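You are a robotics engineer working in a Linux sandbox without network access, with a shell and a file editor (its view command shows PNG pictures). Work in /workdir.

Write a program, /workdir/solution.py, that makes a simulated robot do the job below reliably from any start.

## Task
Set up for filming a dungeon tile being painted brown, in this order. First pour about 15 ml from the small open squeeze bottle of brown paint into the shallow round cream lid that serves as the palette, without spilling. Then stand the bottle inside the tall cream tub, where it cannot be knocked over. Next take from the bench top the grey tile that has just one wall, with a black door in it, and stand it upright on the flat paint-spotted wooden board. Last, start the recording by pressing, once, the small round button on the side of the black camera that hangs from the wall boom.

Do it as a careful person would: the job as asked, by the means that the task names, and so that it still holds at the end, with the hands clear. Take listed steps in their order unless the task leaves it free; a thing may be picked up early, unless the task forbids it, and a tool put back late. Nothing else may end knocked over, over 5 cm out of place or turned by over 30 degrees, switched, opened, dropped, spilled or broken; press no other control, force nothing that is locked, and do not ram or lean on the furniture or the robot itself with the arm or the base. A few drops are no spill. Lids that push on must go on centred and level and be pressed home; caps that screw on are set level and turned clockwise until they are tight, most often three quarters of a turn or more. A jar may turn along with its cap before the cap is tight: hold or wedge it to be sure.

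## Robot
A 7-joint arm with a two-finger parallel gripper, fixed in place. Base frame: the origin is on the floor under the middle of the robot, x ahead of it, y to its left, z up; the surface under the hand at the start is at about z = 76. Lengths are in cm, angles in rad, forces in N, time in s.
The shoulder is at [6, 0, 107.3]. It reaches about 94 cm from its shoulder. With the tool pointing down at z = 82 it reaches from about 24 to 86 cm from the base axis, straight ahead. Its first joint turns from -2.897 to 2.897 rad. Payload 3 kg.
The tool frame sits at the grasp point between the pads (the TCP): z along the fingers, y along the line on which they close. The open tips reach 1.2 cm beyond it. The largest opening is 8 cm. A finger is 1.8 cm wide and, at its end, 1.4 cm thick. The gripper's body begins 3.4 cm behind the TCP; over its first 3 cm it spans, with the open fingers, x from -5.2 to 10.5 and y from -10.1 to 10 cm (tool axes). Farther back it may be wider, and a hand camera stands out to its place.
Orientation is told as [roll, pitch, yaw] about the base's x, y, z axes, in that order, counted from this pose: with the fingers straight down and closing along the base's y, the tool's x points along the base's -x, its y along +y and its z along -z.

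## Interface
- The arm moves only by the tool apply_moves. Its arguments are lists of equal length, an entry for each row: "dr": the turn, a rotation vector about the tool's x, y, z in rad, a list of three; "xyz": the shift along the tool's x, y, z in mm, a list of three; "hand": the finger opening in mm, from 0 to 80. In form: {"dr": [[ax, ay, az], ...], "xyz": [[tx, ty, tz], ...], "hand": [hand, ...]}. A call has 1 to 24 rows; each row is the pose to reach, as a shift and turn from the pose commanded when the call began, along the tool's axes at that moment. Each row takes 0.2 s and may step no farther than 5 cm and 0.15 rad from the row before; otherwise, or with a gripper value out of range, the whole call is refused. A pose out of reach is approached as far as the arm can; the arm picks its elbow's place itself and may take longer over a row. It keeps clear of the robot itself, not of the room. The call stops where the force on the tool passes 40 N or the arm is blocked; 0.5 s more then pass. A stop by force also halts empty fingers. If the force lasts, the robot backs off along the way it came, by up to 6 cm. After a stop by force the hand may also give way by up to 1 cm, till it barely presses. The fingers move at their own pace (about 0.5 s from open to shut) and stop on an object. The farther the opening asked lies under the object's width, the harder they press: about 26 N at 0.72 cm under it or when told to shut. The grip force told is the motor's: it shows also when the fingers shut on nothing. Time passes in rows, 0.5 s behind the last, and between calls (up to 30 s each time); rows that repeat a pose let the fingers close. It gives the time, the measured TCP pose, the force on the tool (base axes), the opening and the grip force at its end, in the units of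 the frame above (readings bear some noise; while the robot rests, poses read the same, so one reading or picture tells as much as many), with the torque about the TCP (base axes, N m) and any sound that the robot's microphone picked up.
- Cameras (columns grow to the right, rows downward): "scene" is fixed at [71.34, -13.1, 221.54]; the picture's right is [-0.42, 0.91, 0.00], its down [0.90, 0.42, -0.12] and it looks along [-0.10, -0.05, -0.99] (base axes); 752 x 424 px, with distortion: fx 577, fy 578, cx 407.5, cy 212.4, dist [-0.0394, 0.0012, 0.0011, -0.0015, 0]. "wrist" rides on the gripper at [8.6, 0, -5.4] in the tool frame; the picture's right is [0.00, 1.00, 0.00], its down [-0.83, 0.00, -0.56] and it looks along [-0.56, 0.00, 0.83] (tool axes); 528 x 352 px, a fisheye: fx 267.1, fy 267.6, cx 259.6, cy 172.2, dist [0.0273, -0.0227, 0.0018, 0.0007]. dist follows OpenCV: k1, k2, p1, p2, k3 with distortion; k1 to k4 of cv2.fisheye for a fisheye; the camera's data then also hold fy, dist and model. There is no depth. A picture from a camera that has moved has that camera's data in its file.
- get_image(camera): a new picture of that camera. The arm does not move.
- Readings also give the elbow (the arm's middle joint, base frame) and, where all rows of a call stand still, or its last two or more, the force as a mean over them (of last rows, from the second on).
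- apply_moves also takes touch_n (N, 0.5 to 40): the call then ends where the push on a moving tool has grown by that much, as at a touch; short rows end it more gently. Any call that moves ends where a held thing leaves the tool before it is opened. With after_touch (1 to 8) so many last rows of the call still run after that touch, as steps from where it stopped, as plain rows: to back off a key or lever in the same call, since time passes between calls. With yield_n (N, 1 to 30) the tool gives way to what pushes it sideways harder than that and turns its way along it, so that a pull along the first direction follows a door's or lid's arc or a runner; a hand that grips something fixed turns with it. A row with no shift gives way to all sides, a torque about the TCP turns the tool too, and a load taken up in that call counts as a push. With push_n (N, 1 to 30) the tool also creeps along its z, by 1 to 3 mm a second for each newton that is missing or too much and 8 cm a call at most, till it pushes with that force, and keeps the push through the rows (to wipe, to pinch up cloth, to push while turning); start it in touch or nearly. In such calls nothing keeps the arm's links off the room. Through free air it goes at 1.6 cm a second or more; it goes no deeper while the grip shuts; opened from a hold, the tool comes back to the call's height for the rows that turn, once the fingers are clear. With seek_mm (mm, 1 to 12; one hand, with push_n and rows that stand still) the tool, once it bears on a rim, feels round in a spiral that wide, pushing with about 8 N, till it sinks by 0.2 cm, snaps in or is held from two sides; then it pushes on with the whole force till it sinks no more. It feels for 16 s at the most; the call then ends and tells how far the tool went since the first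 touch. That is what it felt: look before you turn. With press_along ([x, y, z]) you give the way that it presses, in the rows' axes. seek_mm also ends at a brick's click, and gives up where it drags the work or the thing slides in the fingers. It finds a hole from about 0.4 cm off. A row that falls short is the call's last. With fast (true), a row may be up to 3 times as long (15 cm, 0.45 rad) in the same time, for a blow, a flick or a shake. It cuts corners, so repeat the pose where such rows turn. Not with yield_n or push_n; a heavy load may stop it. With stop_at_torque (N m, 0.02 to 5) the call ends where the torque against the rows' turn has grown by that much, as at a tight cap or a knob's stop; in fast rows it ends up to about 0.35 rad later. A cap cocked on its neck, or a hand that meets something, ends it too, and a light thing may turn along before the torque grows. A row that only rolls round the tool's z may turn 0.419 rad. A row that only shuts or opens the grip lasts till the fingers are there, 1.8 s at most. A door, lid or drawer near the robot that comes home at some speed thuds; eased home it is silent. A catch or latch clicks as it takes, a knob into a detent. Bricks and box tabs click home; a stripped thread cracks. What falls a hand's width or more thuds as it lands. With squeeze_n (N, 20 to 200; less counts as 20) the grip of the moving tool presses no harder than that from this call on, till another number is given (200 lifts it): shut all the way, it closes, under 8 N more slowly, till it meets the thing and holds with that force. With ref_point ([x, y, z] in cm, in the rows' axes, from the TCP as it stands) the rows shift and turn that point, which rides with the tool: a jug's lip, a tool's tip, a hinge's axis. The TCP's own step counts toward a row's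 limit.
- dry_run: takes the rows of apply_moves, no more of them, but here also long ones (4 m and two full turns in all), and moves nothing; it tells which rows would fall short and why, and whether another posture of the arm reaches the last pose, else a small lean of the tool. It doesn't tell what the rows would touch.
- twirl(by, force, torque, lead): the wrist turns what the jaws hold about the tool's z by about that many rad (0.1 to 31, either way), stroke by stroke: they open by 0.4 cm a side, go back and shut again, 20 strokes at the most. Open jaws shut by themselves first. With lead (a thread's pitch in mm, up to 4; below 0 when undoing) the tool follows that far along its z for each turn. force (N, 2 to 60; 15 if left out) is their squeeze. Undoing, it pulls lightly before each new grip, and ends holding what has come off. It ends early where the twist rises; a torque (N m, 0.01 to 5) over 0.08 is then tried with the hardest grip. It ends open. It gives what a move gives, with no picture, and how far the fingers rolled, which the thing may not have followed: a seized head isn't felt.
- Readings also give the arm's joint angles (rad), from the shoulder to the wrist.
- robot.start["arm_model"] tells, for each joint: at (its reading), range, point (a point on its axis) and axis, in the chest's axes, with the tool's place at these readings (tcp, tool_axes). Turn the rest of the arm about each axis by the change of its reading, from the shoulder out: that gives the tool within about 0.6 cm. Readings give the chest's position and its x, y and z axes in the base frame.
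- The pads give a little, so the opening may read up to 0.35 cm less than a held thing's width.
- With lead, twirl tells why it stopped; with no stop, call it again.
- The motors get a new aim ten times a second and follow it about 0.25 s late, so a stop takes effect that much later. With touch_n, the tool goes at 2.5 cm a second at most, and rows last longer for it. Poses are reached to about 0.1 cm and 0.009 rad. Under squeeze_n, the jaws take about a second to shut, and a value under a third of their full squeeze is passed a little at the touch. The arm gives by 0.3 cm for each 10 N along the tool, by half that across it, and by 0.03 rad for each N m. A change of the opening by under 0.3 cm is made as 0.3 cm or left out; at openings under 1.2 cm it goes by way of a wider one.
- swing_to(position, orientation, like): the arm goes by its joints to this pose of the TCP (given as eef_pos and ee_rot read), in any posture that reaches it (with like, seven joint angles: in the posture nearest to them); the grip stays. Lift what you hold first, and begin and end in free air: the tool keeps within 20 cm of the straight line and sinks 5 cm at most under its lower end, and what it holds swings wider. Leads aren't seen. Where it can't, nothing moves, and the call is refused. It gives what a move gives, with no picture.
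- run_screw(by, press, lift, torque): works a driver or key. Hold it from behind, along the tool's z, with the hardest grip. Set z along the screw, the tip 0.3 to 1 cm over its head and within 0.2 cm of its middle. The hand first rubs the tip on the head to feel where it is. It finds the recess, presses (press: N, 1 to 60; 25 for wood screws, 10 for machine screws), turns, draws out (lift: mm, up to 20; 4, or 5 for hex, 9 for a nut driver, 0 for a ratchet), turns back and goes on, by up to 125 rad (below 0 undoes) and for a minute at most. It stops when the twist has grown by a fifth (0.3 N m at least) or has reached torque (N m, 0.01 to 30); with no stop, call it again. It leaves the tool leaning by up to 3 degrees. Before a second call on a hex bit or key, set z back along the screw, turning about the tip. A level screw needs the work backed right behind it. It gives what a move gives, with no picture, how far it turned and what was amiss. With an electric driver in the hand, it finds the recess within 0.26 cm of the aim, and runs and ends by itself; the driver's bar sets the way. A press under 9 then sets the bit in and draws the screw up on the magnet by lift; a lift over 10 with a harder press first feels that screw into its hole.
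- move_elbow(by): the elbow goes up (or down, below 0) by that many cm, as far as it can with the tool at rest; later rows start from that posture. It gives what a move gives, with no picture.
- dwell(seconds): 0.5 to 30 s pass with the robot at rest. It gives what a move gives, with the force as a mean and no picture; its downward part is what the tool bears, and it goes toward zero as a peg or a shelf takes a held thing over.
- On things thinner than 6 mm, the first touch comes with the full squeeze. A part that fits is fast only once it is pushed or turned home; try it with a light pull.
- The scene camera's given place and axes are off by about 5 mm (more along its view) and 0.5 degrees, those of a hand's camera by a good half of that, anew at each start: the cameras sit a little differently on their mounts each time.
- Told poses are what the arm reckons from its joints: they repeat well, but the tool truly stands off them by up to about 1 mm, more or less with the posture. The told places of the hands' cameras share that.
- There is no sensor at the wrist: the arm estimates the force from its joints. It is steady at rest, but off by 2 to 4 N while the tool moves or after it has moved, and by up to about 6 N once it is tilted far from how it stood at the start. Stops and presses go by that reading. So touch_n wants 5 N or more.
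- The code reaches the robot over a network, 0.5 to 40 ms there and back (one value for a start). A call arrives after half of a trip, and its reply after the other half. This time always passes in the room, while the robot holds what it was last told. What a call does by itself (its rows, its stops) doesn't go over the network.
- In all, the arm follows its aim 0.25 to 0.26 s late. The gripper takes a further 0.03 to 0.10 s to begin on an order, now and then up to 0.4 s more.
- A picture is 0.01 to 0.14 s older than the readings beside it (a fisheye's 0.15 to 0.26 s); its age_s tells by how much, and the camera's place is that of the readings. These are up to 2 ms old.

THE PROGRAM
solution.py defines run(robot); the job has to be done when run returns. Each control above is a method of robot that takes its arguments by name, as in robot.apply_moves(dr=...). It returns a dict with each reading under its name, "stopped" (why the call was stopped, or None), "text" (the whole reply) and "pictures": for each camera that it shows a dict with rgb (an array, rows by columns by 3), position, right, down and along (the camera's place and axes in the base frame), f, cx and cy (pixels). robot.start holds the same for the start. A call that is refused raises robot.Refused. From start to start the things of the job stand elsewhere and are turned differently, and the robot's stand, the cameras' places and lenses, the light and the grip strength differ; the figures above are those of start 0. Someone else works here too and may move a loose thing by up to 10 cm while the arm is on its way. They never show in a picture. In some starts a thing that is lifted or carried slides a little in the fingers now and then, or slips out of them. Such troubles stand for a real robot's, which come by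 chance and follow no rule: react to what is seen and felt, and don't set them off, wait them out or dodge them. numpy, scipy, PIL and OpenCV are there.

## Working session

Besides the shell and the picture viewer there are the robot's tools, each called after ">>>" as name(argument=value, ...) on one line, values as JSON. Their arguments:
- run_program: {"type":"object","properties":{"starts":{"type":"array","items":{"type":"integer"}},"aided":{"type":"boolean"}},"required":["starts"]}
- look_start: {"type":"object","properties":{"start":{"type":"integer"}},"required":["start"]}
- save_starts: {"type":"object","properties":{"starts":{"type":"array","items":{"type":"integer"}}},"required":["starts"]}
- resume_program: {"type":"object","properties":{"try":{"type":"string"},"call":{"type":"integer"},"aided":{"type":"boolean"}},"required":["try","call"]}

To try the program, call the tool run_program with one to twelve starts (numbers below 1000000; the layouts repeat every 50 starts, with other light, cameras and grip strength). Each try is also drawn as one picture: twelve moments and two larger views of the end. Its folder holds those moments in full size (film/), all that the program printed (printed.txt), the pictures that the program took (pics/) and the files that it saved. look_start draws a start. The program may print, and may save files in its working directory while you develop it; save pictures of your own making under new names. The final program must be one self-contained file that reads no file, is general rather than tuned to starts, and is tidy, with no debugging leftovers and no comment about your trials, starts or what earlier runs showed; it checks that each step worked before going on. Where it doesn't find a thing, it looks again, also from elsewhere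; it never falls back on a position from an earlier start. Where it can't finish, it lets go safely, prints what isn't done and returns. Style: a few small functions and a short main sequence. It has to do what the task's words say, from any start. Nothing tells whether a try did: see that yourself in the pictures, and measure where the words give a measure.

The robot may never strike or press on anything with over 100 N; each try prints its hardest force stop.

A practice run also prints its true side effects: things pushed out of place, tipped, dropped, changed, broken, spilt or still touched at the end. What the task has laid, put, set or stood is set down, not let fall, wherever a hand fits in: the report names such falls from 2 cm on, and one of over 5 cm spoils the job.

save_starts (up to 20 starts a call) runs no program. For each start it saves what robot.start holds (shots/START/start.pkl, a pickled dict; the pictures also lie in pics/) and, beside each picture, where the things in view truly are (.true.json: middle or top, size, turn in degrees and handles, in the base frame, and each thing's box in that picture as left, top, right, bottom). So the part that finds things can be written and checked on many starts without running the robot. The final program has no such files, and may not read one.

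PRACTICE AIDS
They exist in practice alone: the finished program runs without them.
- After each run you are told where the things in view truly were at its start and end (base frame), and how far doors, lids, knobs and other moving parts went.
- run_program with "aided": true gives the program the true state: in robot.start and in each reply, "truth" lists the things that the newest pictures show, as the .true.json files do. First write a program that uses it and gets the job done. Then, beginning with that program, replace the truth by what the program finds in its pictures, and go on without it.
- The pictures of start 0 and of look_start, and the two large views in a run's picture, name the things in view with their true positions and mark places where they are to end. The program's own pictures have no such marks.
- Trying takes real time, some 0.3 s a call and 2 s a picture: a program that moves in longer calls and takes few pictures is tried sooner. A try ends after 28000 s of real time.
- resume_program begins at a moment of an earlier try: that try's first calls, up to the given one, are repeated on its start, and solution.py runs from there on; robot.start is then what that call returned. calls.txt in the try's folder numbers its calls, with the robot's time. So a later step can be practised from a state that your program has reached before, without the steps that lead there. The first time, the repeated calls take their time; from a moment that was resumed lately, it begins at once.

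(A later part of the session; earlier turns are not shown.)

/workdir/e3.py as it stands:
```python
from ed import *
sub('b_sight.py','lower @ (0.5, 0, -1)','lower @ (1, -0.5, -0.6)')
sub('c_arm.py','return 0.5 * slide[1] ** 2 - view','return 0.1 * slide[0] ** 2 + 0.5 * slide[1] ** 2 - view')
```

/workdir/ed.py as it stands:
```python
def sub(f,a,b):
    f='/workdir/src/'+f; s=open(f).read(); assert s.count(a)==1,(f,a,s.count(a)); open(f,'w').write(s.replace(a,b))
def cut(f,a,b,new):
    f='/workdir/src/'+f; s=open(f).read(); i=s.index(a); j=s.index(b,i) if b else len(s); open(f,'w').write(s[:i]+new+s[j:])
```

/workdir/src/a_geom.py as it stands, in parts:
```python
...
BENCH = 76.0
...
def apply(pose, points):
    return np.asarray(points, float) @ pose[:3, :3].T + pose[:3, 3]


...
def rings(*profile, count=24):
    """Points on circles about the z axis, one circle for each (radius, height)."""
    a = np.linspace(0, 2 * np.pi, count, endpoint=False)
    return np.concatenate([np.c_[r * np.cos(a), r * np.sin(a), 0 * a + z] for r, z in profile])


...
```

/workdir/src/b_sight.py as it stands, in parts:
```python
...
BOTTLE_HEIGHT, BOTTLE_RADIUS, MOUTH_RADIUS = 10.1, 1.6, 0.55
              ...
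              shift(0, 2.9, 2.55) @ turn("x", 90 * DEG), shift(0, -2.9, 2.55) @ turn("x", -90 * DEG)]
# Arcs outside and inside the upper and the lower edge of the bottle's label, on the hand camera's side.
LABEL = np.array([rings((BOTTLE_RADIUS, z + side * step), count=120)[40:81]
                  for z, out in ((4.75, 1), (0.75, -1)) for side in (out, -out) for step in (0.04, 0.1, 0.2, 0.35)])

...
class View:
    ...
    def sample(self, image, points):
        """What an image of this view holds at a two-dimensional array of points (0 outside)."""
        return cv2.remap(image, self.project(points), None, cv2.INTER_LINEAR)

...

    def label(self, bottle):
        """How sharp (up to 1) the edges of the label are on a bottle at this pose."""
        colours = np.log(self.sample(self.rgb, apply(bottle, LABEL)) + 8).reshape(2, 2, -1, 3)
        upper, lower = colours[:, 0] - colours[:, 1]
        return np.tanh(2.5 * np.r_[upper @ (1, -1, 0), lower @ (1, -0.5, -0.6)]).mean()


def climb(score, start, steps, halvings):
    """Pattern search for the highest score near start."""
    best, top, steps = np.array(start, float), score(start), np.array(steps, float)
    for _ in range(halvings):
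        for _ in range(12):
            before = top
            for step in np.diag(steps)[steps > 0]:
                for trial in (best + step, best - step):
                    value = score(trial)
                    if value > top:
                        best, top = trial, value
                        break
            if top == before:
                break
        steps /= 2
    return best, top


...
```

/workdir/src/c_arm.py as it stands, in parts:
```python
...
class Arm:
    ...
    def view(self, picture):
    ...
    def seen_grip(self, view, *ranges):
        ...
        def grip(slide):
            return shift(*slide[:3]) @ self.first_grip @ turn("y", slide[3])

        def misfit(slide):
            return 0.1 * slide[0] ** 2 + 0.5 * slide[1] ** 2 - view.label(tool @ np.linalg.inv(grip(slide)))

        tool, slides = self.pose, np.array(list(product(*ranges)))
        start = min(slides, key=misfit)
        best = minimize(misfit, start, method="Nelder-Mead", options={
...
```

```bash
cd /workdir; cat src/e_job.py
```

```text
# ---------------------------------------------------------------- taking and setting down

def take(scene, name, grips, costs, width):
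    """Picks a thing up with the best of these grips (tool poses in the thing's frame)."""
    arm = scene.arm

    def way(grip):
        tool = scene.pose(name) @ grip
        return [tool @ shift(z=-back) for back in (11, 8, 5, 2.5, 0)] + [shift(z=up) @ tool for up in (3, 6)]

    opening = min(8.0, 2.5 * width + 1)
    for _ in range(4):
        arm.open(opening)
        grip, = scene.reach(name, way, list(product(grips)), costs)
        arm.move(way(grip)[2])
        if not scene.confirm(name):
            continue
        poses = way(grip)
        if not arm.move(poses[4], touch_n=10):
            arm.open(0)
            if abs(arm.now["finger_gap"] - width) < 0.45:
                arm.width, arm.grip = arm.now["finger_gap"], grip
                if name == "bottle":
                    arm.first_grip = arm.grip = turn("z", -np.arctan2(grip[1, 2], grip[0, 2])) @ grip
                    arm.first_grip = arm.grip = arm.seen_grip(
                        arm.look(), np.arange(-1.2, 1.3, 0.2), (-0.15, 0.15), np.arange(-0.3, 0.4, 0.1), [0])
                arm.held = name
                arm.move(poses[-1], step=1.5)
                return
            arm.open(opening)
        brief(f"missed {name} {arm.now['finger_gap']}")
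        arm.move(poses[0])
        scene.search(name)
    raise Trouble(f"the {name} can't be gripped")


def set_down(scene, goal):
    """Lowers the held thing till it stands at the pose goal, lets go and draws the hand up."""
    arm, name = scene.arm, scene.arm.held
    above, tool = arm.pose, goal @ arm.grip
    if arm.move(shift(z=2.5) @ tool, touch_n=6):
        arm.move(above)
        raise Trouble(f"the {name} met something on its way down")
    touched = arm.move(shift(z=-0.3) @ tool, step=0.25, touch_n=5)
    note("down", touched, (arm.pose - tool)[:3, 3].round(2), arm.now["force"])
    arm.open(min(8.0, arm.width + 2.8))
    scene.places[name] = np.array([goal[0, 3], goal[1, 3], np.arctan2(goal[1, 0], goal[0, 0])])
    scene.rests[name] = shift(z=goal[2, 3] - BENCH)
    arm.move(shift(z=4) @ tool, step=1)
    arm.move(shift(z=4) @ tool @ shift(z=-7))


def lowering(goal, grip):
    """The tool's way down to where the held thing has the pose goal, and its way out."""
    tool = goal @ grip
    return [shift(z=z) @ tool for z in (6, 3, 0)] + [shift(z=4) @ tool @ shift(z=-back) for back in (0, 3.5, 7)]


def free_hand(scene):
    """Looks for what has slipped out of the hand, or stands what it holds where it came from."""
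    arm, name = scene.arm, scene.arm.held
    if arm.lost():
        scene.places[name][:2] = arm.pose[:2, 3]
        arm.open(8)
        scene.search(name)
    elif name:
        goals = [standing([*scene.places[name][:2], heading]) for heading in HEADINGS]
        set_down(scene, goals[scene.go([lowering(goal, arm.grip) for goal in goals])])


def attempt(step, scene, *arguments, tries=4):
    """Does a step; after a trouble it begins again with the hand free."""
    for count in range(tries):
        try:
            if count:
                free_hand(scene)
            return step(scene, *arguments)
        except (Trouble, scene.arm.robot.Refused) as trouble:
            brief(f"TROUBLE {trouble}"[:70])
            if count == tries - 1:
                raise


# ---------------------------------------------------------------- the bottle

WANTED, ML_PER_CM, PUDDLE_HEIGHT = 15.0, 20.0, 0.6
FIRST_TILT, ML_PER_DEGREE = 86.0, 3.3


def hold_bottle(scene):
    """Takes the bottle by its shoulder, anew if it has slid far in the fingers."""
    arm = scene.arm
    if arm.held and (np.array(apart(arm.grip, arm.first_grip)) > (0.6, 20 * DEG)).any():
        brief("regrip")
        free_hand(scene)
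    if not arm.held:
        grips = [shift(z=8.0) @ leaning(heading, lean * DEG) for lean in (46, 35) for heading in HEADINGS]
        take(scene, "bottle", grips, np.repeat([0, 2.5], len(HEADINGS)), 2 * BOTTLE_RADIUS)


def pouring(lid, heading, height, tilt):
    """The pose of the bottle that has its lip over the lid's middle at this tilt."""
    height = max(height, BOTTLE_HEIGHT * np.cos(tilt) + 1.05 * np.sin(tilt) + 2.5)
    return (shift(*lid[:3, 3]) @ turn("z", heading) @ shift(0.9, 0, height) @ turn("y", tilt)
            @ shift(-MOUTH_RADIUS, 0, -BOTTLE_HEIGHT))


def steepest_fall(view, image, lid, radii, heights):
    """The (radius, height) along this line at which the image falls most, on the lid's far side."""
    arcs = [rings(circle, count=150)[np.r_[-20:21]] for circle in np.broadcast(radii, heights)]
    fall = -np.gradient(view.sample(image, apply(lid, arcs)).mean(1))
    weights = np.maximum(fall - 0.7 * fall.max(), 1e-9) * (abs(np.arange(len(fall)) - fall.argmax()) < 10)
    return weights @ np.transpose(np.broadcast_arrays(radii, heights)) / weights.sum()


def gauge(view, place):
    """The ml in the lid: by the paint's height on the far wall, or by the spread of a first puddle."""
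    lid = standing([*place[:2], view.bearing(place)])
    floor = apply(lid, rings((0.5, PUDDLE_HEIGHT), (1.3, PUDDLE_HEIGHT), (1.7, PUDDLE_HEIGHT)) + (0.7, 0, 0))
    covered = np.mean(view.sample(view.tint, floor[None])[..., 1] > 0.7)
    red, _, blue = cv2.split(view.rgb)
    rim = steepest_fall(view, red, lid, LID_RIM + np.linspace(-0.4, 0.4, 33), LID_HEIGHT)[0]
    lid = lid @ shift(rim - LID_RIM)
    level = steepest_fall(view, red - 0.6 * blue, lid, LID_BORE, np.linspace(-1.5, LID_HEIGHT, 133))[1]
    note("  covered", round(covered, 2), "rim", round(rim, 2), "level", round(level, 2))
    return max(7 * covered, ML_PER_CM * (level - LID_FLOOR) * (covered > 0.5))


def pour_portion(scene, tilt):
    """Holds the bottle at a tilt over the lid till it stops running; ends with the lid in view beside it."""
    arm = scene.arm

    def way(heading, roll, height):
        lid = scene.pose("lid")
        poses = [pouring(lid, heading, height, angle * DEG) @ turn("z", roll) @ arm.grip
                 for angle in np.linspace(42, tilt, 6)]
        aside = (np.linalg.inv(poses[0]) @ lid)[1, 3]
        return [poses[0] @ shift(y=aside - np.copysign(7, aside))] + poses[1:]

    hold_bottle(scene)
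    options = list(product(HEADINGS, (-0.3, 0.3, -0.6, 0.6, -0.9, 0.9), (4.4, 6.5, 8.5)))
    moves = [apart(arm.pose, way(*option)[0])[1] > 0.1 for option in options]  # the same way pours alike
    option = scene.reach("lid", way, options, np.abs(options) @ (0, 1, 1) + 3 * np.array(moves), tries=2)
    note("pour option", np.round(option, 2))
    try:
        arm.move(*way(*option)[1:-1], swivel=0.08)
        for _ in range(3):
            scene.watch("lid")
            if apart(arm.pose, way(*option)[-1])[1] > 0.5 * DEG:
                arm.move(way(*option)[-1], swivel=0.05)
            arm.wait(4)
        brief(f"({arm.lean(arm.joints)[0] / DEG:.1f})")
    finally:
        arm.move(*way(*option)[-2:0:-1], swivel=0.08, rest=8)
    arm.move(way(*option)[0], step=1.5)


def pour(scene):
    """Tilts the bottle a little farther each time, till the lid holds what is wanted."""
    tilt = FIRST_TILT
    for _ in range(14):
        attempt(pour_portion, scene, tilt)
        amount = gauge(attempt(Scene.inspect, scene, "lid"), scene.places["lid"])
        brief(f"ml {amount:.1f}")
        if amount > WANTED - 1.5:
            return
        tilt += min((WANTED - 0.3 - amount) / ML_PER_DEGREE, 2.0 if amount > 2 else 3.0)
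    raise Trouble("the lid doesn't fill")


def stow_bottle(scene):
    """Lowers the bottle into the tub as deep as the fingers, which don't fit in, allow."""
    arm = scene.arm

    def goal(heading, short):
        tips = apply(arm.grip, box((-0.9, 0.9), [0], [1.1]))[:, 2].min()
        return standing([*scene.places["tub"][:2], heading]) @ shift(-short, 0, max(TUB_FLOOR, TUB_HEIGHT + 0.5 - tips))

    def way(*option):
        return [goal(*option) @ shift(x, 0, 8.3) @ arm.grip for x in (-6, 0)] + lowering(goal(*option), arm.grip)

    hold_bottle(scene)
    options = list(product(HEADINGS, (0, 0.8)))
    option = scene.reach("tub", way, options, [3 * short for _, short in options])
    arm.move(way(*option)[1])
    scene.watch("tub")
    arm.move(way(*option)[1])
    set_down(scene, goal(*option))


def stow(scene):
    """Stands the bottle in the tub and makes sure that the tub still stands round it."""
    attempt(stow_bottle, scene)
    scene.inspect("tub")
    if np.linalg.norm((scene.places["tub"] - scene.places["bottle"])[:2]) > 3:
        raise Trouble("the bottle isn't in the tub")


# ---------------------------------------------------------------- the tile

def tile_grips(rest):
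    """Grips on the top of the wall or, where that lies on the bench, across the tile; and their width."""
    leans = np.array([0, -15, 15, -30, 30, -38, 38, -45, 45, -52, 52, -60, 60]) * DEG
    if abs(rest[2, 0]) < 0.5:
        grips, width = [shift(WALL_MIDDLE, 0, 4.8) @ leaning(side * np.pi / 2, lean)
                        for lean in leans for side in (-1, 1)], WALL_THICKNESS
    else:
        grips, width = [shift(0.7, 0, 4.3) @ leaning(heading, lean)
                        for lean in leans for heading in (0, np.pi)], TILE_WIDTH
    return [grip for grip in grips if (rest @ grip)[2, 2] < -0.45], width


def move_tile(scene):
    arm = scene.arm

    def goal(heading):
        return scene.pose("board") @ turn("z", heading) @ shift(z=BOARD_HEIGHT)

    def way(heading, grip):
        return [shift(z=9) @ goal(heading) @ grip] + lowering(goal(heading), grip)

    def cost(grip):
        possible = arm.plan([way(heading, grip) for heading in HEADINGS], need=0)
        return 1.5 * np.arccos(-grip[2, 2]) + (0 if len(possible) > 5 else 3 if possible else 30)

    grips, width = tile_grips(scene.rests["tile"])
    scene.avoid("board")
    take(scene, "tile", grips, [cost(grip) for grip in grips], width)
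    heading, grip = scene.reach("board", way, list(product(HEADINGS, [arm.grip])))
    arm.move(way(heading, grip)[1])
    scene.watch("board")
    set_down(scene, goal(heading))
    scene.inspect("tile")
    scene.inspect("board")
    if scene.rests["tile"][2, 2] < 0.9 or not scene.over_board("tile", 3):
        raise Trouble("the tile doesn't stand on the board")


# ---------------------------------------------------------------- the button

def brightest(views, poses, middle, bright, dark, costs=0.0):
    """The one of these poses of the camera at which a circle about middle is brighter than others."""
    total = 0
    for view in views:
        light = [view.sample(view.light, (apply(turn("y", np.pi / 2), rings((radius, 0), count=20)) + middle)
                             @ poses[:, :3, :3].swapaxes(1, 2) + poses[:, None, :3, 3])
                 for radius in (bright, *dark)]
        total += np.tanh(3 * (light[0] - np.max(light[1:], 0))).mean(1) / len(views)
    return poses[np.argmax(total - costs)], total[np.argmax(total - costs)]


def find_button(views, camera):
    """The camera's pose near this one by the button's bright ring and the knob's cap, and how clear the ring is."""
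    for reach, count, pull in ((2.5, 41, 0.03), (0.15, 7, 0)):
        line = np.linspace(-reach, reach, count)
        steps = box(line, line, line[abs(line) < 0.3])
        camera, ring = brightest(views, np.array([camera @ shift(*step) for step in steps]), BUTTON,
                                 0.47, (0.2, 0.8), pull * (steps ** 2).sum(1))
    angles = np.arange(-15, 16) * DEG
    poses = np.array([camera @ shift(*BUTTON) @ turn("z", angle) @ shift(*-BUTTON) for angle in angles])
    camera, cap = brightest(views, poses, KNOB, 0.15, (0.5,), 3 * angles ** 2)
    note("ring", round(ring, 2), "cap", round(cap, 2))
    return camera, ring


def presses(eye):
    """Tool poses in the camera's frame that put a corner of the shut fingers on the button, and their costs."""
    fingers = solid([box((-0.9, 0.9), (-1.42, 1.42), (-0.5, 1.15)),
                     np.r_[box((-0.9, 0.9), (-1.5, 1.5), [-0.5]), box((-0.9, 0.9), (-2.7, 2.7), [-2.1])]], 8)
    tools, costs = [], []
    for heading, dip, spin in product((-16, -8, 0, 15, 30), (-30, -15, 0, 15, 30, 45), range(0, 360, 15)):
        tool = leaning(heading * DEG, (90 - dip) * DEG) @ turn("z", spin * DEG)
        corners = apply(tool, box((-0.8, 0.8), (-1.3, 1.3), [1.15]))
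        second, lead = corners[np.argsort(corners[:, 0])[-2:]]
        tool = shift(*(BUTTON - lead)) @ tool
        beside = apply(tool, fingers) - KNOB
        room = np.linalg.norm(beside[beside[:, 0] > -0.4, 1:], axis=1).min() - KNOB_RADIUS
        sight = BUTTON - apply(tool @ shift(z=-6), eye)
        square = sight[0] / np.linalg.norm(sight)
        if room > 0.3 and lead[0] - second[0] > 0.15 and square > 0.6:
            tools.append(tool)
            costs.append(-6 * room - 6 * square)
    return tools, np.array(costs)


def press_button(scene):
    """Finds the button in two looks and presses it in one stroke."""
    arm = scene.arm
    arm.open(0)
    tools, costs = presses(arm.eye)

    def way(camera, tool):
        return [camera @ tool @ shift(0, -3, -8), camera @ tool @ shift(0, 2, -5), camera @ shift(-3) @ tool]

    camera = scene.pose("camera")
    tool = tools[scene.go([way(camera, tool) for tool in tools], costs + RANDOM.random(len(costs)), need=0.3)]
    views = [scene.look()]
    arm.move(way(find_button(views, camera)[0], tool)[1], touch_n=12)
    views.append(scene.look())
    camera, clear = find_button(views, camera)
    brief(f"button {apply(camera, BUTTON).round(2)} yaw {np.arctan2(camera[1, 0], camera[0, 0]) / DEG:.0f} q {clear:.2f}")
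    back = [arm.pose, way(camera, tool)[0]]
    if clear < 0.72:
        scene.places["camera"] = fit("camera", views + [scene.look("scene")], scene.places["camera"], any_yaw=False)[0]
    elif not arm.move(way(camera, tool)[2], touch_n=12):
        scene.places["camera"] = np.array([*camera[:2, 3], np.arctan2(camera[1, 0], camera[0, 0])])
        arm.move(camera @ shift(1.0) @ tool, step=0.2, touch_n=10)
        brief(f"depth {(np.linalg.inv(camera) @ arm.pose - tool)[:3, 3].round(2)} {arm.now.get('heard')}")
        arm.move(way(camera, tool)[2])
    arm.move(*back)


def start_recording(scene):
    """Presses the button; tries again only if it hasn't clicked."""
    before = scene.arm.clicks
    for _ in range(4):
        try:
            press_button(scene)
        except Trouble as trouble:
            print("At the button:", trouble)
        if scene.arm.clicks > before:
            return
    raise Trouble("the button doesn't click")


# ---------------------------------------------------------------- the job

STEPS = [("find the things", Scene.survey),
         ("pour the paint", pour),
         ("stand the bottle in the tub", stow),
         ("stand the tile on the board", lambda scene: attempt(move_tile, scene)),
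         ("start the recording", start_recording)]


def withdraw(scene):
    """Stands what is still held back on the bench and folds the arm."""
    arm = scene.arm
    if arm.lost():
        arm.open(8)
    free_hand(scene)
    arm.travel(FOLDED + [np.clip(arm.joints[0], -1.5, 1.5), 0, 0, 0, 0, 0, 0])


def run(robot):
    scene = Scene(Arm(robot))
    for number, (_, step) in enumerate(STEPS):
        try:
            step(scene)
        except (Trouble, robot.Refused) as trouble:
            print(f"Stopped, as {trouble}. Not done:", "; ".join(task for task, _ in STEPS[number:]))
            break
    try:
        attempt(withdraw, scene, tries=2)
    except (Trouble, robot.Refused) as trouble:
        print("The arm stays where it is, as", trouble)
```

```bash
cd /workdir; cat t64.py t65.py t66.py; cat lib.py; cat dev_log.py; cat ed.py; ls runs
```

```text
# cache: every wrist picture of a gripped bottle, with the tool's pose and the truth
from lib import *
D=[]
for f in sorted(g for a in ('035','039','051','052') for g in glob.glob(f'runs/{a}*')):
    r=Run(f[5:]); seq=None
    for k in r.pics:
        e=r.log[k-1]; first=r.where(k).endswith('hold_bottle>take') and e['now']['finger_gap']<3.5
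        if not(first or (e['held']=='bottle' and e['args']['camera']=='wrist' and e['now']['finger_gap']>2.6)): continue
        v=r.at(k); t=r.truth.get('bottle')
        if first: seq=[]; D.append((f[5:],seq))
        if t is None or seq is None: continue
        seq.append(dict(k=k,first=first,cam={**v.camera},eye=v.eye,T=r.arm.pose,t=t,where=r.where(k),after=r.log[k-2]['call']))
pickle.dump(D,open('v/inhand.pkl','wb')); print(len(D),sum(len(s) for _,s in D)); print(D[-1][1][3]['t'])
from lib import *
D=pickle.load(open('v/inhand.pkl','rb'))
class V(View):
    def __init__(s,e):
        s.camera=e['cam']; s.eye=e['eye']; s.axes=np.array([s.camera[k] for k in('right','down','along')]); s.rgb=s.camera['rgb'].astype(np.float32)
def diffs(v,b): 
    c=np.log(v.sample(v.rgb,apply(b,LABEL))+8).reshape(2,2,-1,3); return c[:,0]-c[:,1]
def old(v,b): up,lo=diffs(v,b); return np.tanh(2.5*np.r_[up@(1,-1,0),lo@(0.5,0,-1)]).mean()
def mn(v,b): up,lo=diffs(v,b); return np.tanh(2.5*np.r_[up@(1,-1,0),np.minimum(lo@(1,0,-1),-lo[:,2])]).mean()
def mn2(v,b): up,lo=diffs(v,b); return np.tanh(np.r_[2.5*up@(1,-1,0),4*np.minimum(lo@(1,0,-1),-lo[:,2])]).mean()
def mn3(v,b): up,lo=diffs(v,b); return np.tanh(np.r_[2.5*up@(1,-1,0),4*np.minimum(lo@(1.5,0,-1.5),-lo[:,2])]).mean()
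def track(label,seq,pull):
    out=[]
    for e in seq:
        v=V(e); T=e['T']
        if e['first']: first=shift(z=8)@leaning(0,np.arccos(-T[2,2])); last=np.zeros(4); ranges=(np.arange(-1.2,1.3,0.2),(-0.15,0.15),np.arange(-0.3,0.4,0.1),[0])
        else: ranges=([0],(-0.15,0.15),np.arange(-0.4,1.5,0.2),np.arange(-9,40,3)*DEG)
        grip=lambda s:shift(*s[:3])@first@turn('y',s[3])
        mis=lambda s:0.1*s[0]**2+0.5*s[1]**2+pull*(s[3]-last[3])**2-label(v,T@np.linalg.inv(grip(s)))
        S=np.array(list(product(*ranges))); vals=np.array([mis(s) for s in S]); st=S[vals.argmin()]
        b=minimize(mis,st,method='Nelder-Mead',options={'initial_simplex':[st,*st+np.diag(np.ptp(S,axis=0)/20)],'xatol':2e-3})
        far=(abs(S[:,3]-b.x[3])>9*DEG)|(abs(S[:,0]-b.x[0])>0.6); rival=vals[far].min()
        g=grip(b.x*(1,0,1,1))
        if e['first']: first=g
        else: last=b.x
        P=T@np.linalg.inv(g); t=e['t']
        out.append((e['k'],np.degrees(np.arccos(min(1,P[2,2])))-t['tilt'],np.linalg.norm(apply(P,(0,0,5.05))-t['centre']),b.fun,rival,b.x[3]/DEG,'watch' in e['where'] and 'pour' in e['where']))
    return np.array(out)
if __name__=='__main__':
  for name in sys.argv[1:]:
    name,pull=name.split(':'); R=[(f,track(globals()[name],s,float(pull))) for f,s in D if s]
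    A=np.concatenate([r for _,r in R]); w=A[:,6]>0
    print(name,pull,'gross',int((A[:,2]>0.75).sum()),'tilt',A[w,1].mean().round(2),A[w,1].std().round(2),'score pct',np.percentile(-A[:,3],[0,2,50]).round(2),'margin pct',np.percentile(A[:,4]-A[:,3],[0,2,10,50]).round(2))
    print('   ',[(f,r[r[:,2]>0.75,0].astype(int).tolist()[:5]) for f,r in R if (r[:,2]>0.75).any()])
    print('   ',' '.join(f"{f[-6:].lstrip('_star')}:{r[r[:,6]>0,1].mean():.1f}" for f,r in R if (r[:,6]>0).any()),flush=True)
from t65 import *
FOOT=np.array([rings((1.55,0.05+side*step),count=120)[40:81] for side in(-1,1) for step in(0.04,0.1,0.2,0.35)])
def foot(v,b):
    c=np.log(v.sample(v.rgb,apply(b,FOOT))+8).reshape(2,-1,3); return np.tanh(2.5*(c[1]-c[0])[:,0]).mean()
def always(v,b): return (2*old(v,b)+foot(v,b))/3
def half(v,b): return (2*old(v,b)+0.5*foot(v,b))/2.5
def low(v,b): return (2*old(v,b)+foot(v,b))/3 if b[2,3]<BENCH+0.8 and b[2,2]>0.995 else old(v,b)
for name in sys.argv[1:]:
    name,pull=name.split(':'); R=[(f,track(globals()[name],s,float(pull))) for f,s in D if s]
    A=np.concatenate([r for _,r in R]); w=A[:,6]>0
    print(name,pull,'gross',int((A[:,2]>0.75).sum()),'tilt',A[w,1].mean().round(2),A[w,1].std().round(2),'score pct',np.percentile(-A[:,3],[0,2,50]).round(2),'margin pct',np.percentile(A[:,4]-A[:,3],[0,2,10,50]).round(2))
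    print('   ',[(f,r[r[:,2]>0.75,0].astype(int).tolist()[:5]) for f,r in R if (r[:,2]>0.75).any()])
    print('   ',' '.join(f"{f[-6:].lstrip('_star')}:{r[r[:,6]>0,1].mean():.1f}" for f,r in R if (r[:,6]>0).any()),flush=True)
import glob,types,pickle,json,time,sys
for f in sorted(glob.glob('/workdir/src/[a-y]_*.py')): exec(compile(open(f).read(),f,'exec'))
from truth import truth,bench,start,rz,SH
import vis
def fake(st): return types.SimpleNamespace(start=st)
def draw(view,name,place,im=None,rest=UPRIGHT,col=(255,0,255)):
    im=view.camera['rgb'].copy() if im is None else im
    for c,p in SHAPES[name]: cv2.polylines(im,[view.outline(apply(standing(place)@rest,p))],True,col,1,cv2.LINE_AA,4)
    return im
def wrap(a,p=360): return (a+p/2)%p-p/2
def true_place(s,n):
    if n=='camera':
        b=bench(s)
        if b is None: return None
        y=b[1]+np.arctan2(-.94,.33); return np.array([*(b[0]-rz(y)@BUTTON)[:2],y])
    t=truth(s)[n]; return np.array([*t['centre'][:2],t['yaw']*DEG])
def load_run(folder,with_start=True):
    st,log=pickle.load(open(folder+'/log.pkl','rb')); arm=Arm(fake(st)); V=[]
    if with_start: V=[('s0',arm.view(st['pictures']['scene'])),('w0',arm.view(st['pictures']['wrist']))]
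    for n,now,r in log:
        arm.now=now; arm.opening=now['finger_gap']
        V.append((n,arm.view(list(r['pictures'].values())[0])))
    return arm,V
def show(ims,cols,out='v/a.png'):
    from mont import mont
    mont([np.ascontiguousarray((np.dstack([i]*3) if i.ndim==2 else i[...,::-1]).clip(0,255).astype(np.uint8)) for i in ims],cols,out)
def offline_scene(s):
    f=sorted(glob.glob(f'runs/013_start{s}'))[-1]
    arm,V=load_run(f,False); sc=Scene(arm)
    ok=sc.take_stock([v for n,v in V[1::2]],[v for n,v in V[2::2]])
    return sc,ok,V
def height_picture(sc,half=55,k=5):
    c=sc.middle[:2].round().astype(int); H=np.pad(sc.heights,60)[c[0]+175-half:c[0]+175+half,c[1]+175-half:c[1]+175+half]
    im=cv2.applyColorMap((np.sqrt(H/42)*255).astype(np.uint8),cv2.COLORMAP_TURBO)[...,::-1]
    im=cv2.resize(np.ascontiguousarray(im),None,fx=k,fy=k,interpolation=0)
    P=lambda p:(int((p[1]-c[1]+half+.5)*k),int((p[0]-c[0]+half+.5)*k))
    for n,p in sc.places.items(): cv2.circle(im,P(p),int(THINGS.get(n,4)*k),(255,255,255),1); cv2.putText(im,n[:3],P(p),0,.4,(255,255,255))
    for p in sc.cups: cv2.circle(im,P(p),4*k,(255,0,255),1)
    return im
class Run:
    def __init__(s,folder):
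        s.start,s.log,extra=pickle.load(open('runs/'+folder+'/log.pkl','rb')); s.arm=Arm(fake(s.start)); s.scene=Scene(s.arm)
        if extra: s.scene.heights,s.scene.cups=extra
        s.pics=[k+1 for k,e in enumerate(s.log) if e['call']=='get_image']
    def at(s,k):
        e=s.log[k-1]; a=s.arm; a.now=e['now']; a.held=e['held']; a.grip=e['grip']; s.scene.places={n:np.array(p) for n,p in e['places'].items()}
        s.scene.rests=e.get('rests') or {n:UPRIGHT for n in e['places']}
        if e.get('more'): a.width,a.first_grip,a.label,a.opening=e['more']
        s.truth={SH.get(t['name'],t['name']):t for t in e['reply'].get('truth',[])}
        if e['call']=='get_image': return a.view(list(e['reply']['pictures'].values())[0])
    def where(s,k): return '>'.join(x for x in s.log[k-1]['stack'][2:] if x not in('look','f','<listcomp>'))
    def picture(s,k,lines=True):
        v=s.at(k); im=v.camera['rgb'].copy()
        if lines:
            for n,p in s.scene.places.items():
                if n!=s.arm.held and (np.r_[p[:2],80]-v.eye)@v.axes[2]>3: draw(v,n,p,im,s.scene.rests[n])
            if s.arm.held:
                for c,p in SHAPES[s.arm.held]: cv2.polylines(im,[v.outline(apply(s.arm.pose@np.linalg.inv(s.arm.grip),p))],True,(0,255,0),1,cv2.LINE_AA,4)
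        cv2.putText(im,f'{k} {s.where(k)}',(20,14),0,0.45,(255,255,0)); return cv2.resize(im,(528,352))
def crop(v,p,half=45,k=4):
    u,w=v.project([*p[:2],77]).round().astype(int); im=np.pad(v.camera['rgb'],((half,half),(half,half),(0,0)))[w:w+2*half,u:u+2*half]
    return cv2.resize(im,None,fx=k,fy=k,interpolation=cv2.INTER_CUBIC)
def unroll(v,place):
    away=np.arctan2(*(place[:2]-v.eye[:2])[::-1])+np.linspace(-1.2,1.2,240)[:,None]
    z=np.linspace(2.8,-0.6,171)
    wall=np.stack(np.broadcast_arrays(LID_BORE*np.cos(away),LID_BORE*np.sin(away),z),-1)+(*place[:2],BENCH)
    im=v.sample(v.rgb,wall).transpose(1,0,2).copy()
    for h in (0.25,1.0,1.75): im[int(round((2.8-h)*50)),::20]=(255,0,255)
    return cv2.resize(im,(360,256))
def side_view(v,p):
    a=np.arctan2(*(v.eye[:2]-p[:2])[::-1])+np.linspace(-1.3,1.3,90)[None]; z=np.linspace(10,2,321)[:,None]
    pts=np.stack(np.broadcast_arrays(1.5*np.cos(a),1.5*np.sin(a),z),-1)+(*p[:2],BENCH)
    im=(v.sample(v.rgb,pts)*1.6).clip(0,255)
    for h in range(3,10): im[(10-h)*40,:6]=(255,0,255)
    return im
note=brief=print
def binding(arm,way,q):
    worst=(99,)
    for i,p in enumerate(way):
        q,ok=arm.solve(p[None],q.reshape(1,7),8); c,rad=arm.body(q); d,j=arm.obstacles.query(c[0]); d=d-rad; b=np.argmin(d)
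        d2=c[0,:,2]-BENCH+1-rad
        if d[b]<worst[0]: worst=(d[b].round(1),'step',i,'ball',int(b),(arm.obstacles.data[j[b]]-(0,0,76)).round().tolist())
        if d2.min()<worst[0]: worst=(d2.min().round(1),'step',i,'ball',int(np.argmin(d2)),'bench')
    return worst
def survey_views(s):
    f=sorted(g for g in glob.glob(f'runs/*_start{s}') if os.path.exists(g+'/log.pkl') and (g[5:8]>='032' or g[5:8] in('013','028')))
    if not f: return None
    f=f[-1]
    if f[5:8]=='013': arm,V=load_run(f,False); V=[v for n,v in V[1:]]
    else: r=Run(f[5:]); arm=r.arm; V=[r.at(k) for k in r.pics if r.where(k)=='survey']
    return arm,V
import os

# ---- development wrapper: logs every call
import pickle,time,traceback,sys
_run=run
class _Rec:
    def __init__(s,robot): s.r=robot; s.start=robot.start; s.Refused=robot.Refused; s.log=[]; s.now=robot.start; s.seen={}; s.hand={}; s.was=False; s.note(robot.start)
    def note(s,r):
        for t in r.get('truth',[]):
            c=np.array(t['centre']); o=s.seen.get(t['name'])
            if o is not None and 'clear mix' not in t['name'] and np.linalg.norm(c-o)>0.25 and not any(k in t['name'] and _S and _S[0].arm.held==n for k,n in (('stone paint bottle','bottle'),('single','tile'))):
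                (note if any(k in t['name'] for k in ('stone paint bottle','single')) and s.was else brief)(f"MOVED {t['name']} {o}->{c} tilt {t.get('tilt')} call {len(s.log)}")
            s.seen[t['name']]=c
            a=_S[0].arm if _S else None
            if a and a.held and {'bottle':'earth stone paint bottle','tile':'single doorway tile'}[a.held]==t['name']:
                P=a.pose@np.linalg.inv(a.grip); d=a.pose[:3,:3].T@(c-apply(P,(0,0,5.05 if a.held=='bottle' else 2.9)))
                d=np.r_[d,(t.get('tilt',0)-np.degrees(np.arccos(min(1,P[2,2]))))/8]
                note('inhand',len(s.log),d.round(2))
                if abs(d-s.hand.setdefault(a.held,d)).max()>0.35: brief(f"SLID {a.held} {len(s.log)} {(d*(1,1,1,8)).round(1)}"); s.hand[a.held]=d
    def __getattr__(s,n):
        def f(**k):
            st=[x.name for x in traceback.extract_stack()[:-1] if x.filename.endswith('solution.py')]
            try: r=getattr(s.r,n)(**k)
            except s.Refused as e: brief(f'REFUSED {n} {str(e)[:80]}'); raise
            if n!='get_image':
                s.now=r
                if r['stopped']: (note if 'as much as was asked' in r['stopped'] and st[-2] in ('set_down','press_button') else brief)(f"STOP {len(s.log)+1} {st[-2]} {r['stopped'][:75]}")
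                if r.get('heard') and 'press_button' not in st: brief(f'SOUND {len(s.log)+1} {st[-2]} '+str(r['heard']))
            a=_S[0].arm if _S else None
            if a and a.held: s.was=True
            if a and not a.held: s.hand={}
            if a and 'move_tile' in st and not a.held and 'set_down' not in st and n!='get_image' and 'take' in st: s.was=False
            s.log.append(dict(call=n,args=k,stack=st,now=s.now,reply=r,held=a and a.held,grip=a and a.grip,places={n:np.array(p) for n,p in _S[0].places.items()} if _S else {},rests=dict(_S[0].rests) if _S else {},more=a and (a.width,a.first_grip,None,a.opening)))
            if n=='get_image': s.note(r)
            return r
        return f
_S=[]
_init=Scene.__init__
def _i(self,arm): _init(self,arm); _S.append(self)
Scene.__init__=_i
def run(robot):
    rec=_Rec(robot); t=time.process_time()
    try: _run(rec)
    except Exception as e: note(traceback.format_exc()); brief('EXC '+repr(e)+' '+'>'.join(x.name for x in traceback.extract_tb(e.__traceback__)[2:]))
    print(' | '.join(BRIEF),'| cpu',round(time.process_time()-t)); open('notes.txt','w').write(chr(10).join(NOTES))
    pickle.dump((rec.start,rec.log,_S and (_S[0].heights,_S[0].cups)),open('log.pkl','wb'))
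def sub(f,a,b):
    f='/workdir/src/'+f; s=open(f).read(); assert s.count(a)==1,(f,a,s.count(a)); open(f,'w').write(s.replace(a,b))
def cut(f,a,b,new):
    f='/workdir/src/'+f; s=open(f).read(); i=s.index(a); j=s.index(b,i) if b else len(s); open(f,'w').write(s[:i]+new+s[j:])
002_start1
004_start0
005_start0
006_start0
007_start24
008_start24
009_start24
010_start24
011_start20
011_start35
012_start1
012_start12
012_start13
012_start2
012_start20
012_start23
012_start27
012_start35
012_start39
012_start5
012_start6
012_start7
013_start0
013_start1
013_start12
013_start14
013_start2
013_start20
013_start27
013_start3
013_start4
013_start5
014_start0
014_start24
015_start0
016_start0
017_start0
018_start0
018_start24
019_start0
019_start24
020_start0
021_start0
022_start0
023_start0
024_start0
025_start24
026_start24
027_start0
027_start1
027_start3
028_start0
028_start1
028_start24
028_start3
029_start24
030_start3
031_start0
032_start1
032_start2
032_start4
032_start5
032_start6
032_start7
033_start1
033_start10
033_start11
033_start12
033_start13
033_start2
033_start8
033_start9
034_start11
034_start13
034_start14
034_start15
034_start16
034_start8
035_start13
035_start17
035_start18
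035_start19
035_start2
035_start8
036_start17
037_start17
038_start17
039_start18
039_start20
039_start21
039_start22
039_start23
039_start25
039_start26
039_start27
040_start26
041_start18
042_start18
043_start18
044_start18
045_start23
046_start23
047_start23
048_start23
049_start21
050_start21
051_start133
051_start234
051_start28
051_start29
051_start30
051_start31
051_start32
051_start335
052_start121
052_start223
052_start28
052_start29
052_start30
052_start31
052_start32
052_start325
052_start33
052_start36
052_start37
052_start38
```

```bash
cd /workdir; export OMP_NUM_THREADS=1 OPENBLAS_NUM_THREADS=1
python3 - <<'E'
from ed import *
sub('b_sight.py','''# Arcs outside and inside the upper and the lower edge of the bottle's label, on the hand camera's side.
LABEL = np.array([rings((BOTTLE_RADIUS, z + side * step), count=120)[40:81]
                  for z, out in ((4.75, 1), (0.75, -1)) for side in (out, -out) for step in (0.04, 0.1, 0.2, 0.35)])''',
'''# Arcs above and below the edges of the bottle's label and of its foot, on the hand camera's side.
LABEL = np.array([rings((radius, z + side * step), count=120)[40:81]
                  for radius, z in ((BOTTLE_RADIUS, 4.75), (BOTTLE_RADIUS, 0.75), (1.55, 0.05))
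                  for side in (1, -1) for step in (0.04, 0.1, 0.2, 0.35)])''')
cut('b_sight.py','    def label(self, bottle):','\n\ndef climb','''    def label(self, bottle):
        """How sharp (up to 1) the label's edges are on a bottle at this pose, and its foot if that stands."""
        colours = np.log(self.sample(self.rgb, apply(bottle, LABEL)) + 8).reshape(3, 2, -1, 3)
        upper, lower, foot = colours[:, 0] - colours[:, 1]
        edges = np.tanh(2.5 * np.array([upper @ (1, -1, 0), lower @ (-0.5, 0, 1), foot[:, 0]]))
        return edges[:3 if bottle[2, 3] < BENCH + 0.8 and bottle[2, 2] > 0.995 else 2].mean()
''')
sub('c_arm.py','''            return 0.1 * slide[0] ** 2 + 0.5 * slide[1] ** 2 - view.label(tool @ np.linalg.inv(grip(slide)))

        tool, slides = self.pose, np.array(list(product(*ranges)))
''','''            return (np.square(slide - (0, 0, 0, swung)) @ (0.1, 0.5, 0, 0.3)
                    - view.label(tool @ np.linalg.inv(grip(slide))))

        tool, slides = self.pose, np.array(list(product(*ranges)))
        swung = np.arcsin(self.first_grip[:3, 0] @ self.grip[:3, 2])
''')
E
cat t58.py t63.py t57.py; cat ex15.py dev_dump.py dev_restore.py ex11.py
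```

```text
from lib import *
note=lambda *a:None
ims=[]
for f in sys.argv[1:]:
    r=Run(f); ks=[k for k in r.pics if r.where(k).endswith('inspect') and 'pour' in r.where(k)]
    for k in (ks+[ks[-1]]*3)[:3]:
        v=r.at(k); p=r.log[k]['places']['lid']; im=v.camera['rgb']
        u=v.project([*p[:2],77.2]); c=cv2.getRectSubPix(im,(130,100),(float(u[0]),float(u[1]))); c=cv2.resize((c*1.4).clip(0,255),None,fx=3,fy=3,interpolation=cv2.INTER_CUBIC)
        d=np.r_[p[:2],77]-v.eye
        cv2.putText(c,f'{f[-7:]} {k} {gauge(v,p):.1f} dip{np.degrees(np.arcsin(-d[2]/np.linalg.norm(d))):.0f}',(5,14),0,0.5,(255,255,0)); ims.append(c)
show(ims,3)
from lib import *
note=lambda *a:None
ims=[]
for f,k in eval(sys.argv[1]):
    r=Run(f); v=r.at(k); p=r.log[k]['places']['lid']; im=v.camera['rgb']
    u=v.project([*p[:2],77.2]); c=cv2.getRectSubPix(im,(130,100),(float(u[0]),float(u[1]))); c=cv2.resize((c*1.4).clip(0,255),None,fx=3,fy=3,interpolation=cv2.INTER_CUBIC)
    d=np.r_[p[:2],77]-v.eye
    cv2.putText(c,f'{f[-7:]} {k} {gauge(v,p):.1f} dip{np.degrees(np.arcsin(-d[2]/np.linalg.norm(d))):.0f}',(5,14),0,0.5,(255,255,0)); ims.append(c)
    ims.append(cv2.resize((unroll(v,p)*1.4).clip(0,255),(390,300)))
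    lid=standing([*p[:2],v.bearing(p)]); z=np.linspace(-1.5,2.4,157); prof=v.sample(v.rgb,apply(lid,[rings((LID_BORE,h),count=150)[np.r_[-20:21]] for h in z])).mean(1)
    g=np.full((300,390,3),255,np.uint8)
    for j,col in enumerate(((255,0,0),(0,160,0),(0,0,255))): cv2.polylines(g,[np.c_[(z+1.5)*100,299-prof[:,j]*1.5].astype(np.int32)],False,col)
    for h in (0,0.5,1,1.5,1.8): cv2.line(g,(int((h+1.5)*100),0),(int((h+1.5)*100),299),(200,200,200))
    ims.append(g)
show(ims,3)
from lib import *
import re
for f in sorted(g for a in sys.argv[1:] for g in glob.glob(f'runs/{a}*')):
    r=Run(f[5:]); N=open(f+'/notes.txt').read()
    ml=re.findall(r'^ml ([\d.]+)',N,re.M); opt=re.findall(r'^pour option (.*)',N,re.M)
    ks=[k for k in r.pics if r.where(k).endswith('pour_portion>watch')]
    print(f[5:])
    for i in range(0,len(ks)-2,3):
        o=[]
        for k in ks[i+1:i+3]:
            r.at(k); P=r.arm.pose@np.linalg.inv(r.arm.grip); t=r.truth.get('bottle',{})
            o.append(f"est {np.degrees(np.arccos(P[2,2])):.1f} true {t.get('tilt')}")
        sw=Rotation.from_matrix((np.linalg.inv(r.arm.first_grip)@r.arm.grip)[:3,:3]).as_rotvec()[1]/DEG
        print('   ',*o,f'swing {sw:.1f}','ml',ml[i//3] if i//3<len(ml) else None,opt[i//3] if i//3<len(opt) else None)

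def side_look(scene,view):
    joints=scene.arm.joints
    scene.gaze('lid',(17,21,26),view.bearing(scene.places['lid'])); v=scene.inspect('lid')
    scene.arm.travel(joints); return v
def run(robot):
    scene=Scene(Arm(robot)); scene.survey()
    f=86.5+3*(abs(robot.start['pictures']['scene']['position'][2])*7.3%1)
    for t in (f-6,f-4.5,f-3,f-1.5,f):
        attempt(pour_portion,scene,t); v=attempt(Scene.inspect,scene,'lid'); a=gauge(v,scene.places['lid'])
        b=gauge(side_look(scene,v),scene.places['lid']); brief(f'ml {a:.1f} {b:.1f}')
    dump(scene)

def dump(scene):
    arm=scene.arm; lid=scene.places['lid']
    def way(x,y,h): return [pouring(standing([x,y,0]),h,9,t*DEG)@arm.grip for t in (45,70,95,110,125)]
    options=[(lid[0]+d*np.cos(a),lid[1]+d*np.sin(a),h) for d in (14,22,30) for a in HEADINGS[::2] for h in HEADINGS[::2]]
    ok=lambda x,y: scene.heights[int(x)+115-2:int(x)+115+3,int(y)+115-2:int(y)+115+3].max()<4 and np.hypot(x,y)>38 and all(np.hypot(x-p[0],y-p[1])>THINGS.get(n,0)+(6 if n=="lid" else 1) for n,p in scene.places.items() if n!='camera')
    options=[o for o in options if ok(*o[:2])]
    o=options[scene.go([way(*o) for o in options],tries=2)]
    arm.move(*way(*o))
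    for _ in range(2): arm.robot.dwell(seconds=25)

import pickle
def restore(robot,folder,call):
    st,log,extra=pickle.load(open('/workdir/runs/'+folder+'/log.pkl','rb'))
    now=robot.start; robot.start=st; arm=Arm(robot); scene=Scene(arm); e=log[call-1]
    arm.now=now if 'eef_pos' in now else e['now']
    scene.heights,scene.cups=extra; scene.places={n:np.array(p) for n,p in e['places'].items()}; arm.held,arm.grip=e['held'],e['grip']
    scene.rests=e.get('rests') or {n:UPRIGHT for n in e['places']}; arm.width=arm.now['finger_gap']
    if e.get('more'): arm.width,arm.first_grip,arm.label,_=e['more']
    arm.opening=0 if arm.held else arm.now['finger_gap']
    return arm,scene
import pickle,glob
def run(robot):
    t=robot.start['time_s']; p=robot.start.get('eef_pos')
    C=[(abs(e['now']['time_s']-t)+np.abs(np.subtract(e['now']['eef_pos'],p)).sum(),f,k+1) for f in open('/workdir/which.txt').read().split() for k,e in enumerate(pickle.load(open('/workdir/runs/'+f+'/log.pkl','rb'))[1]) if e['call']=='get_image']
    _,folder,call=min(C); print(min(C))
    arm,scene=restore(robot,folder,int(call))
    lid=scene.places['lid']
    def way(x,y,h): return [pouring(standing([x,y,0]),h,9,t*DEG)@arm.grip for t in (45,70,95,110,125)]
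    options=[(lid[0]+d*np.cos(a),lid[1]+d*np.sin(a),h) for d in (14,22) for a in HEADINGS[::3] for h in HEADINGS[::2]]
    ok=lambda x,y: scene.heights[int(x)+115-4:int(x)+115+5,int(y)+115-4:int(y)+115+5].max()<2 and np.hypot(x,y)>45 and all(np.hypot(x-p[0],y-p[1])>THINGS.get(n,0)+6 for n,p in scene.places.items() if n!='camera')
    options=[o for o in options if ok(*o[:2])]
    o=options[scene.go([way(*o) for o in options])]
    arm.move(*way(*o))
    for _ in range(3): robot.dwell(seconds=25)
```

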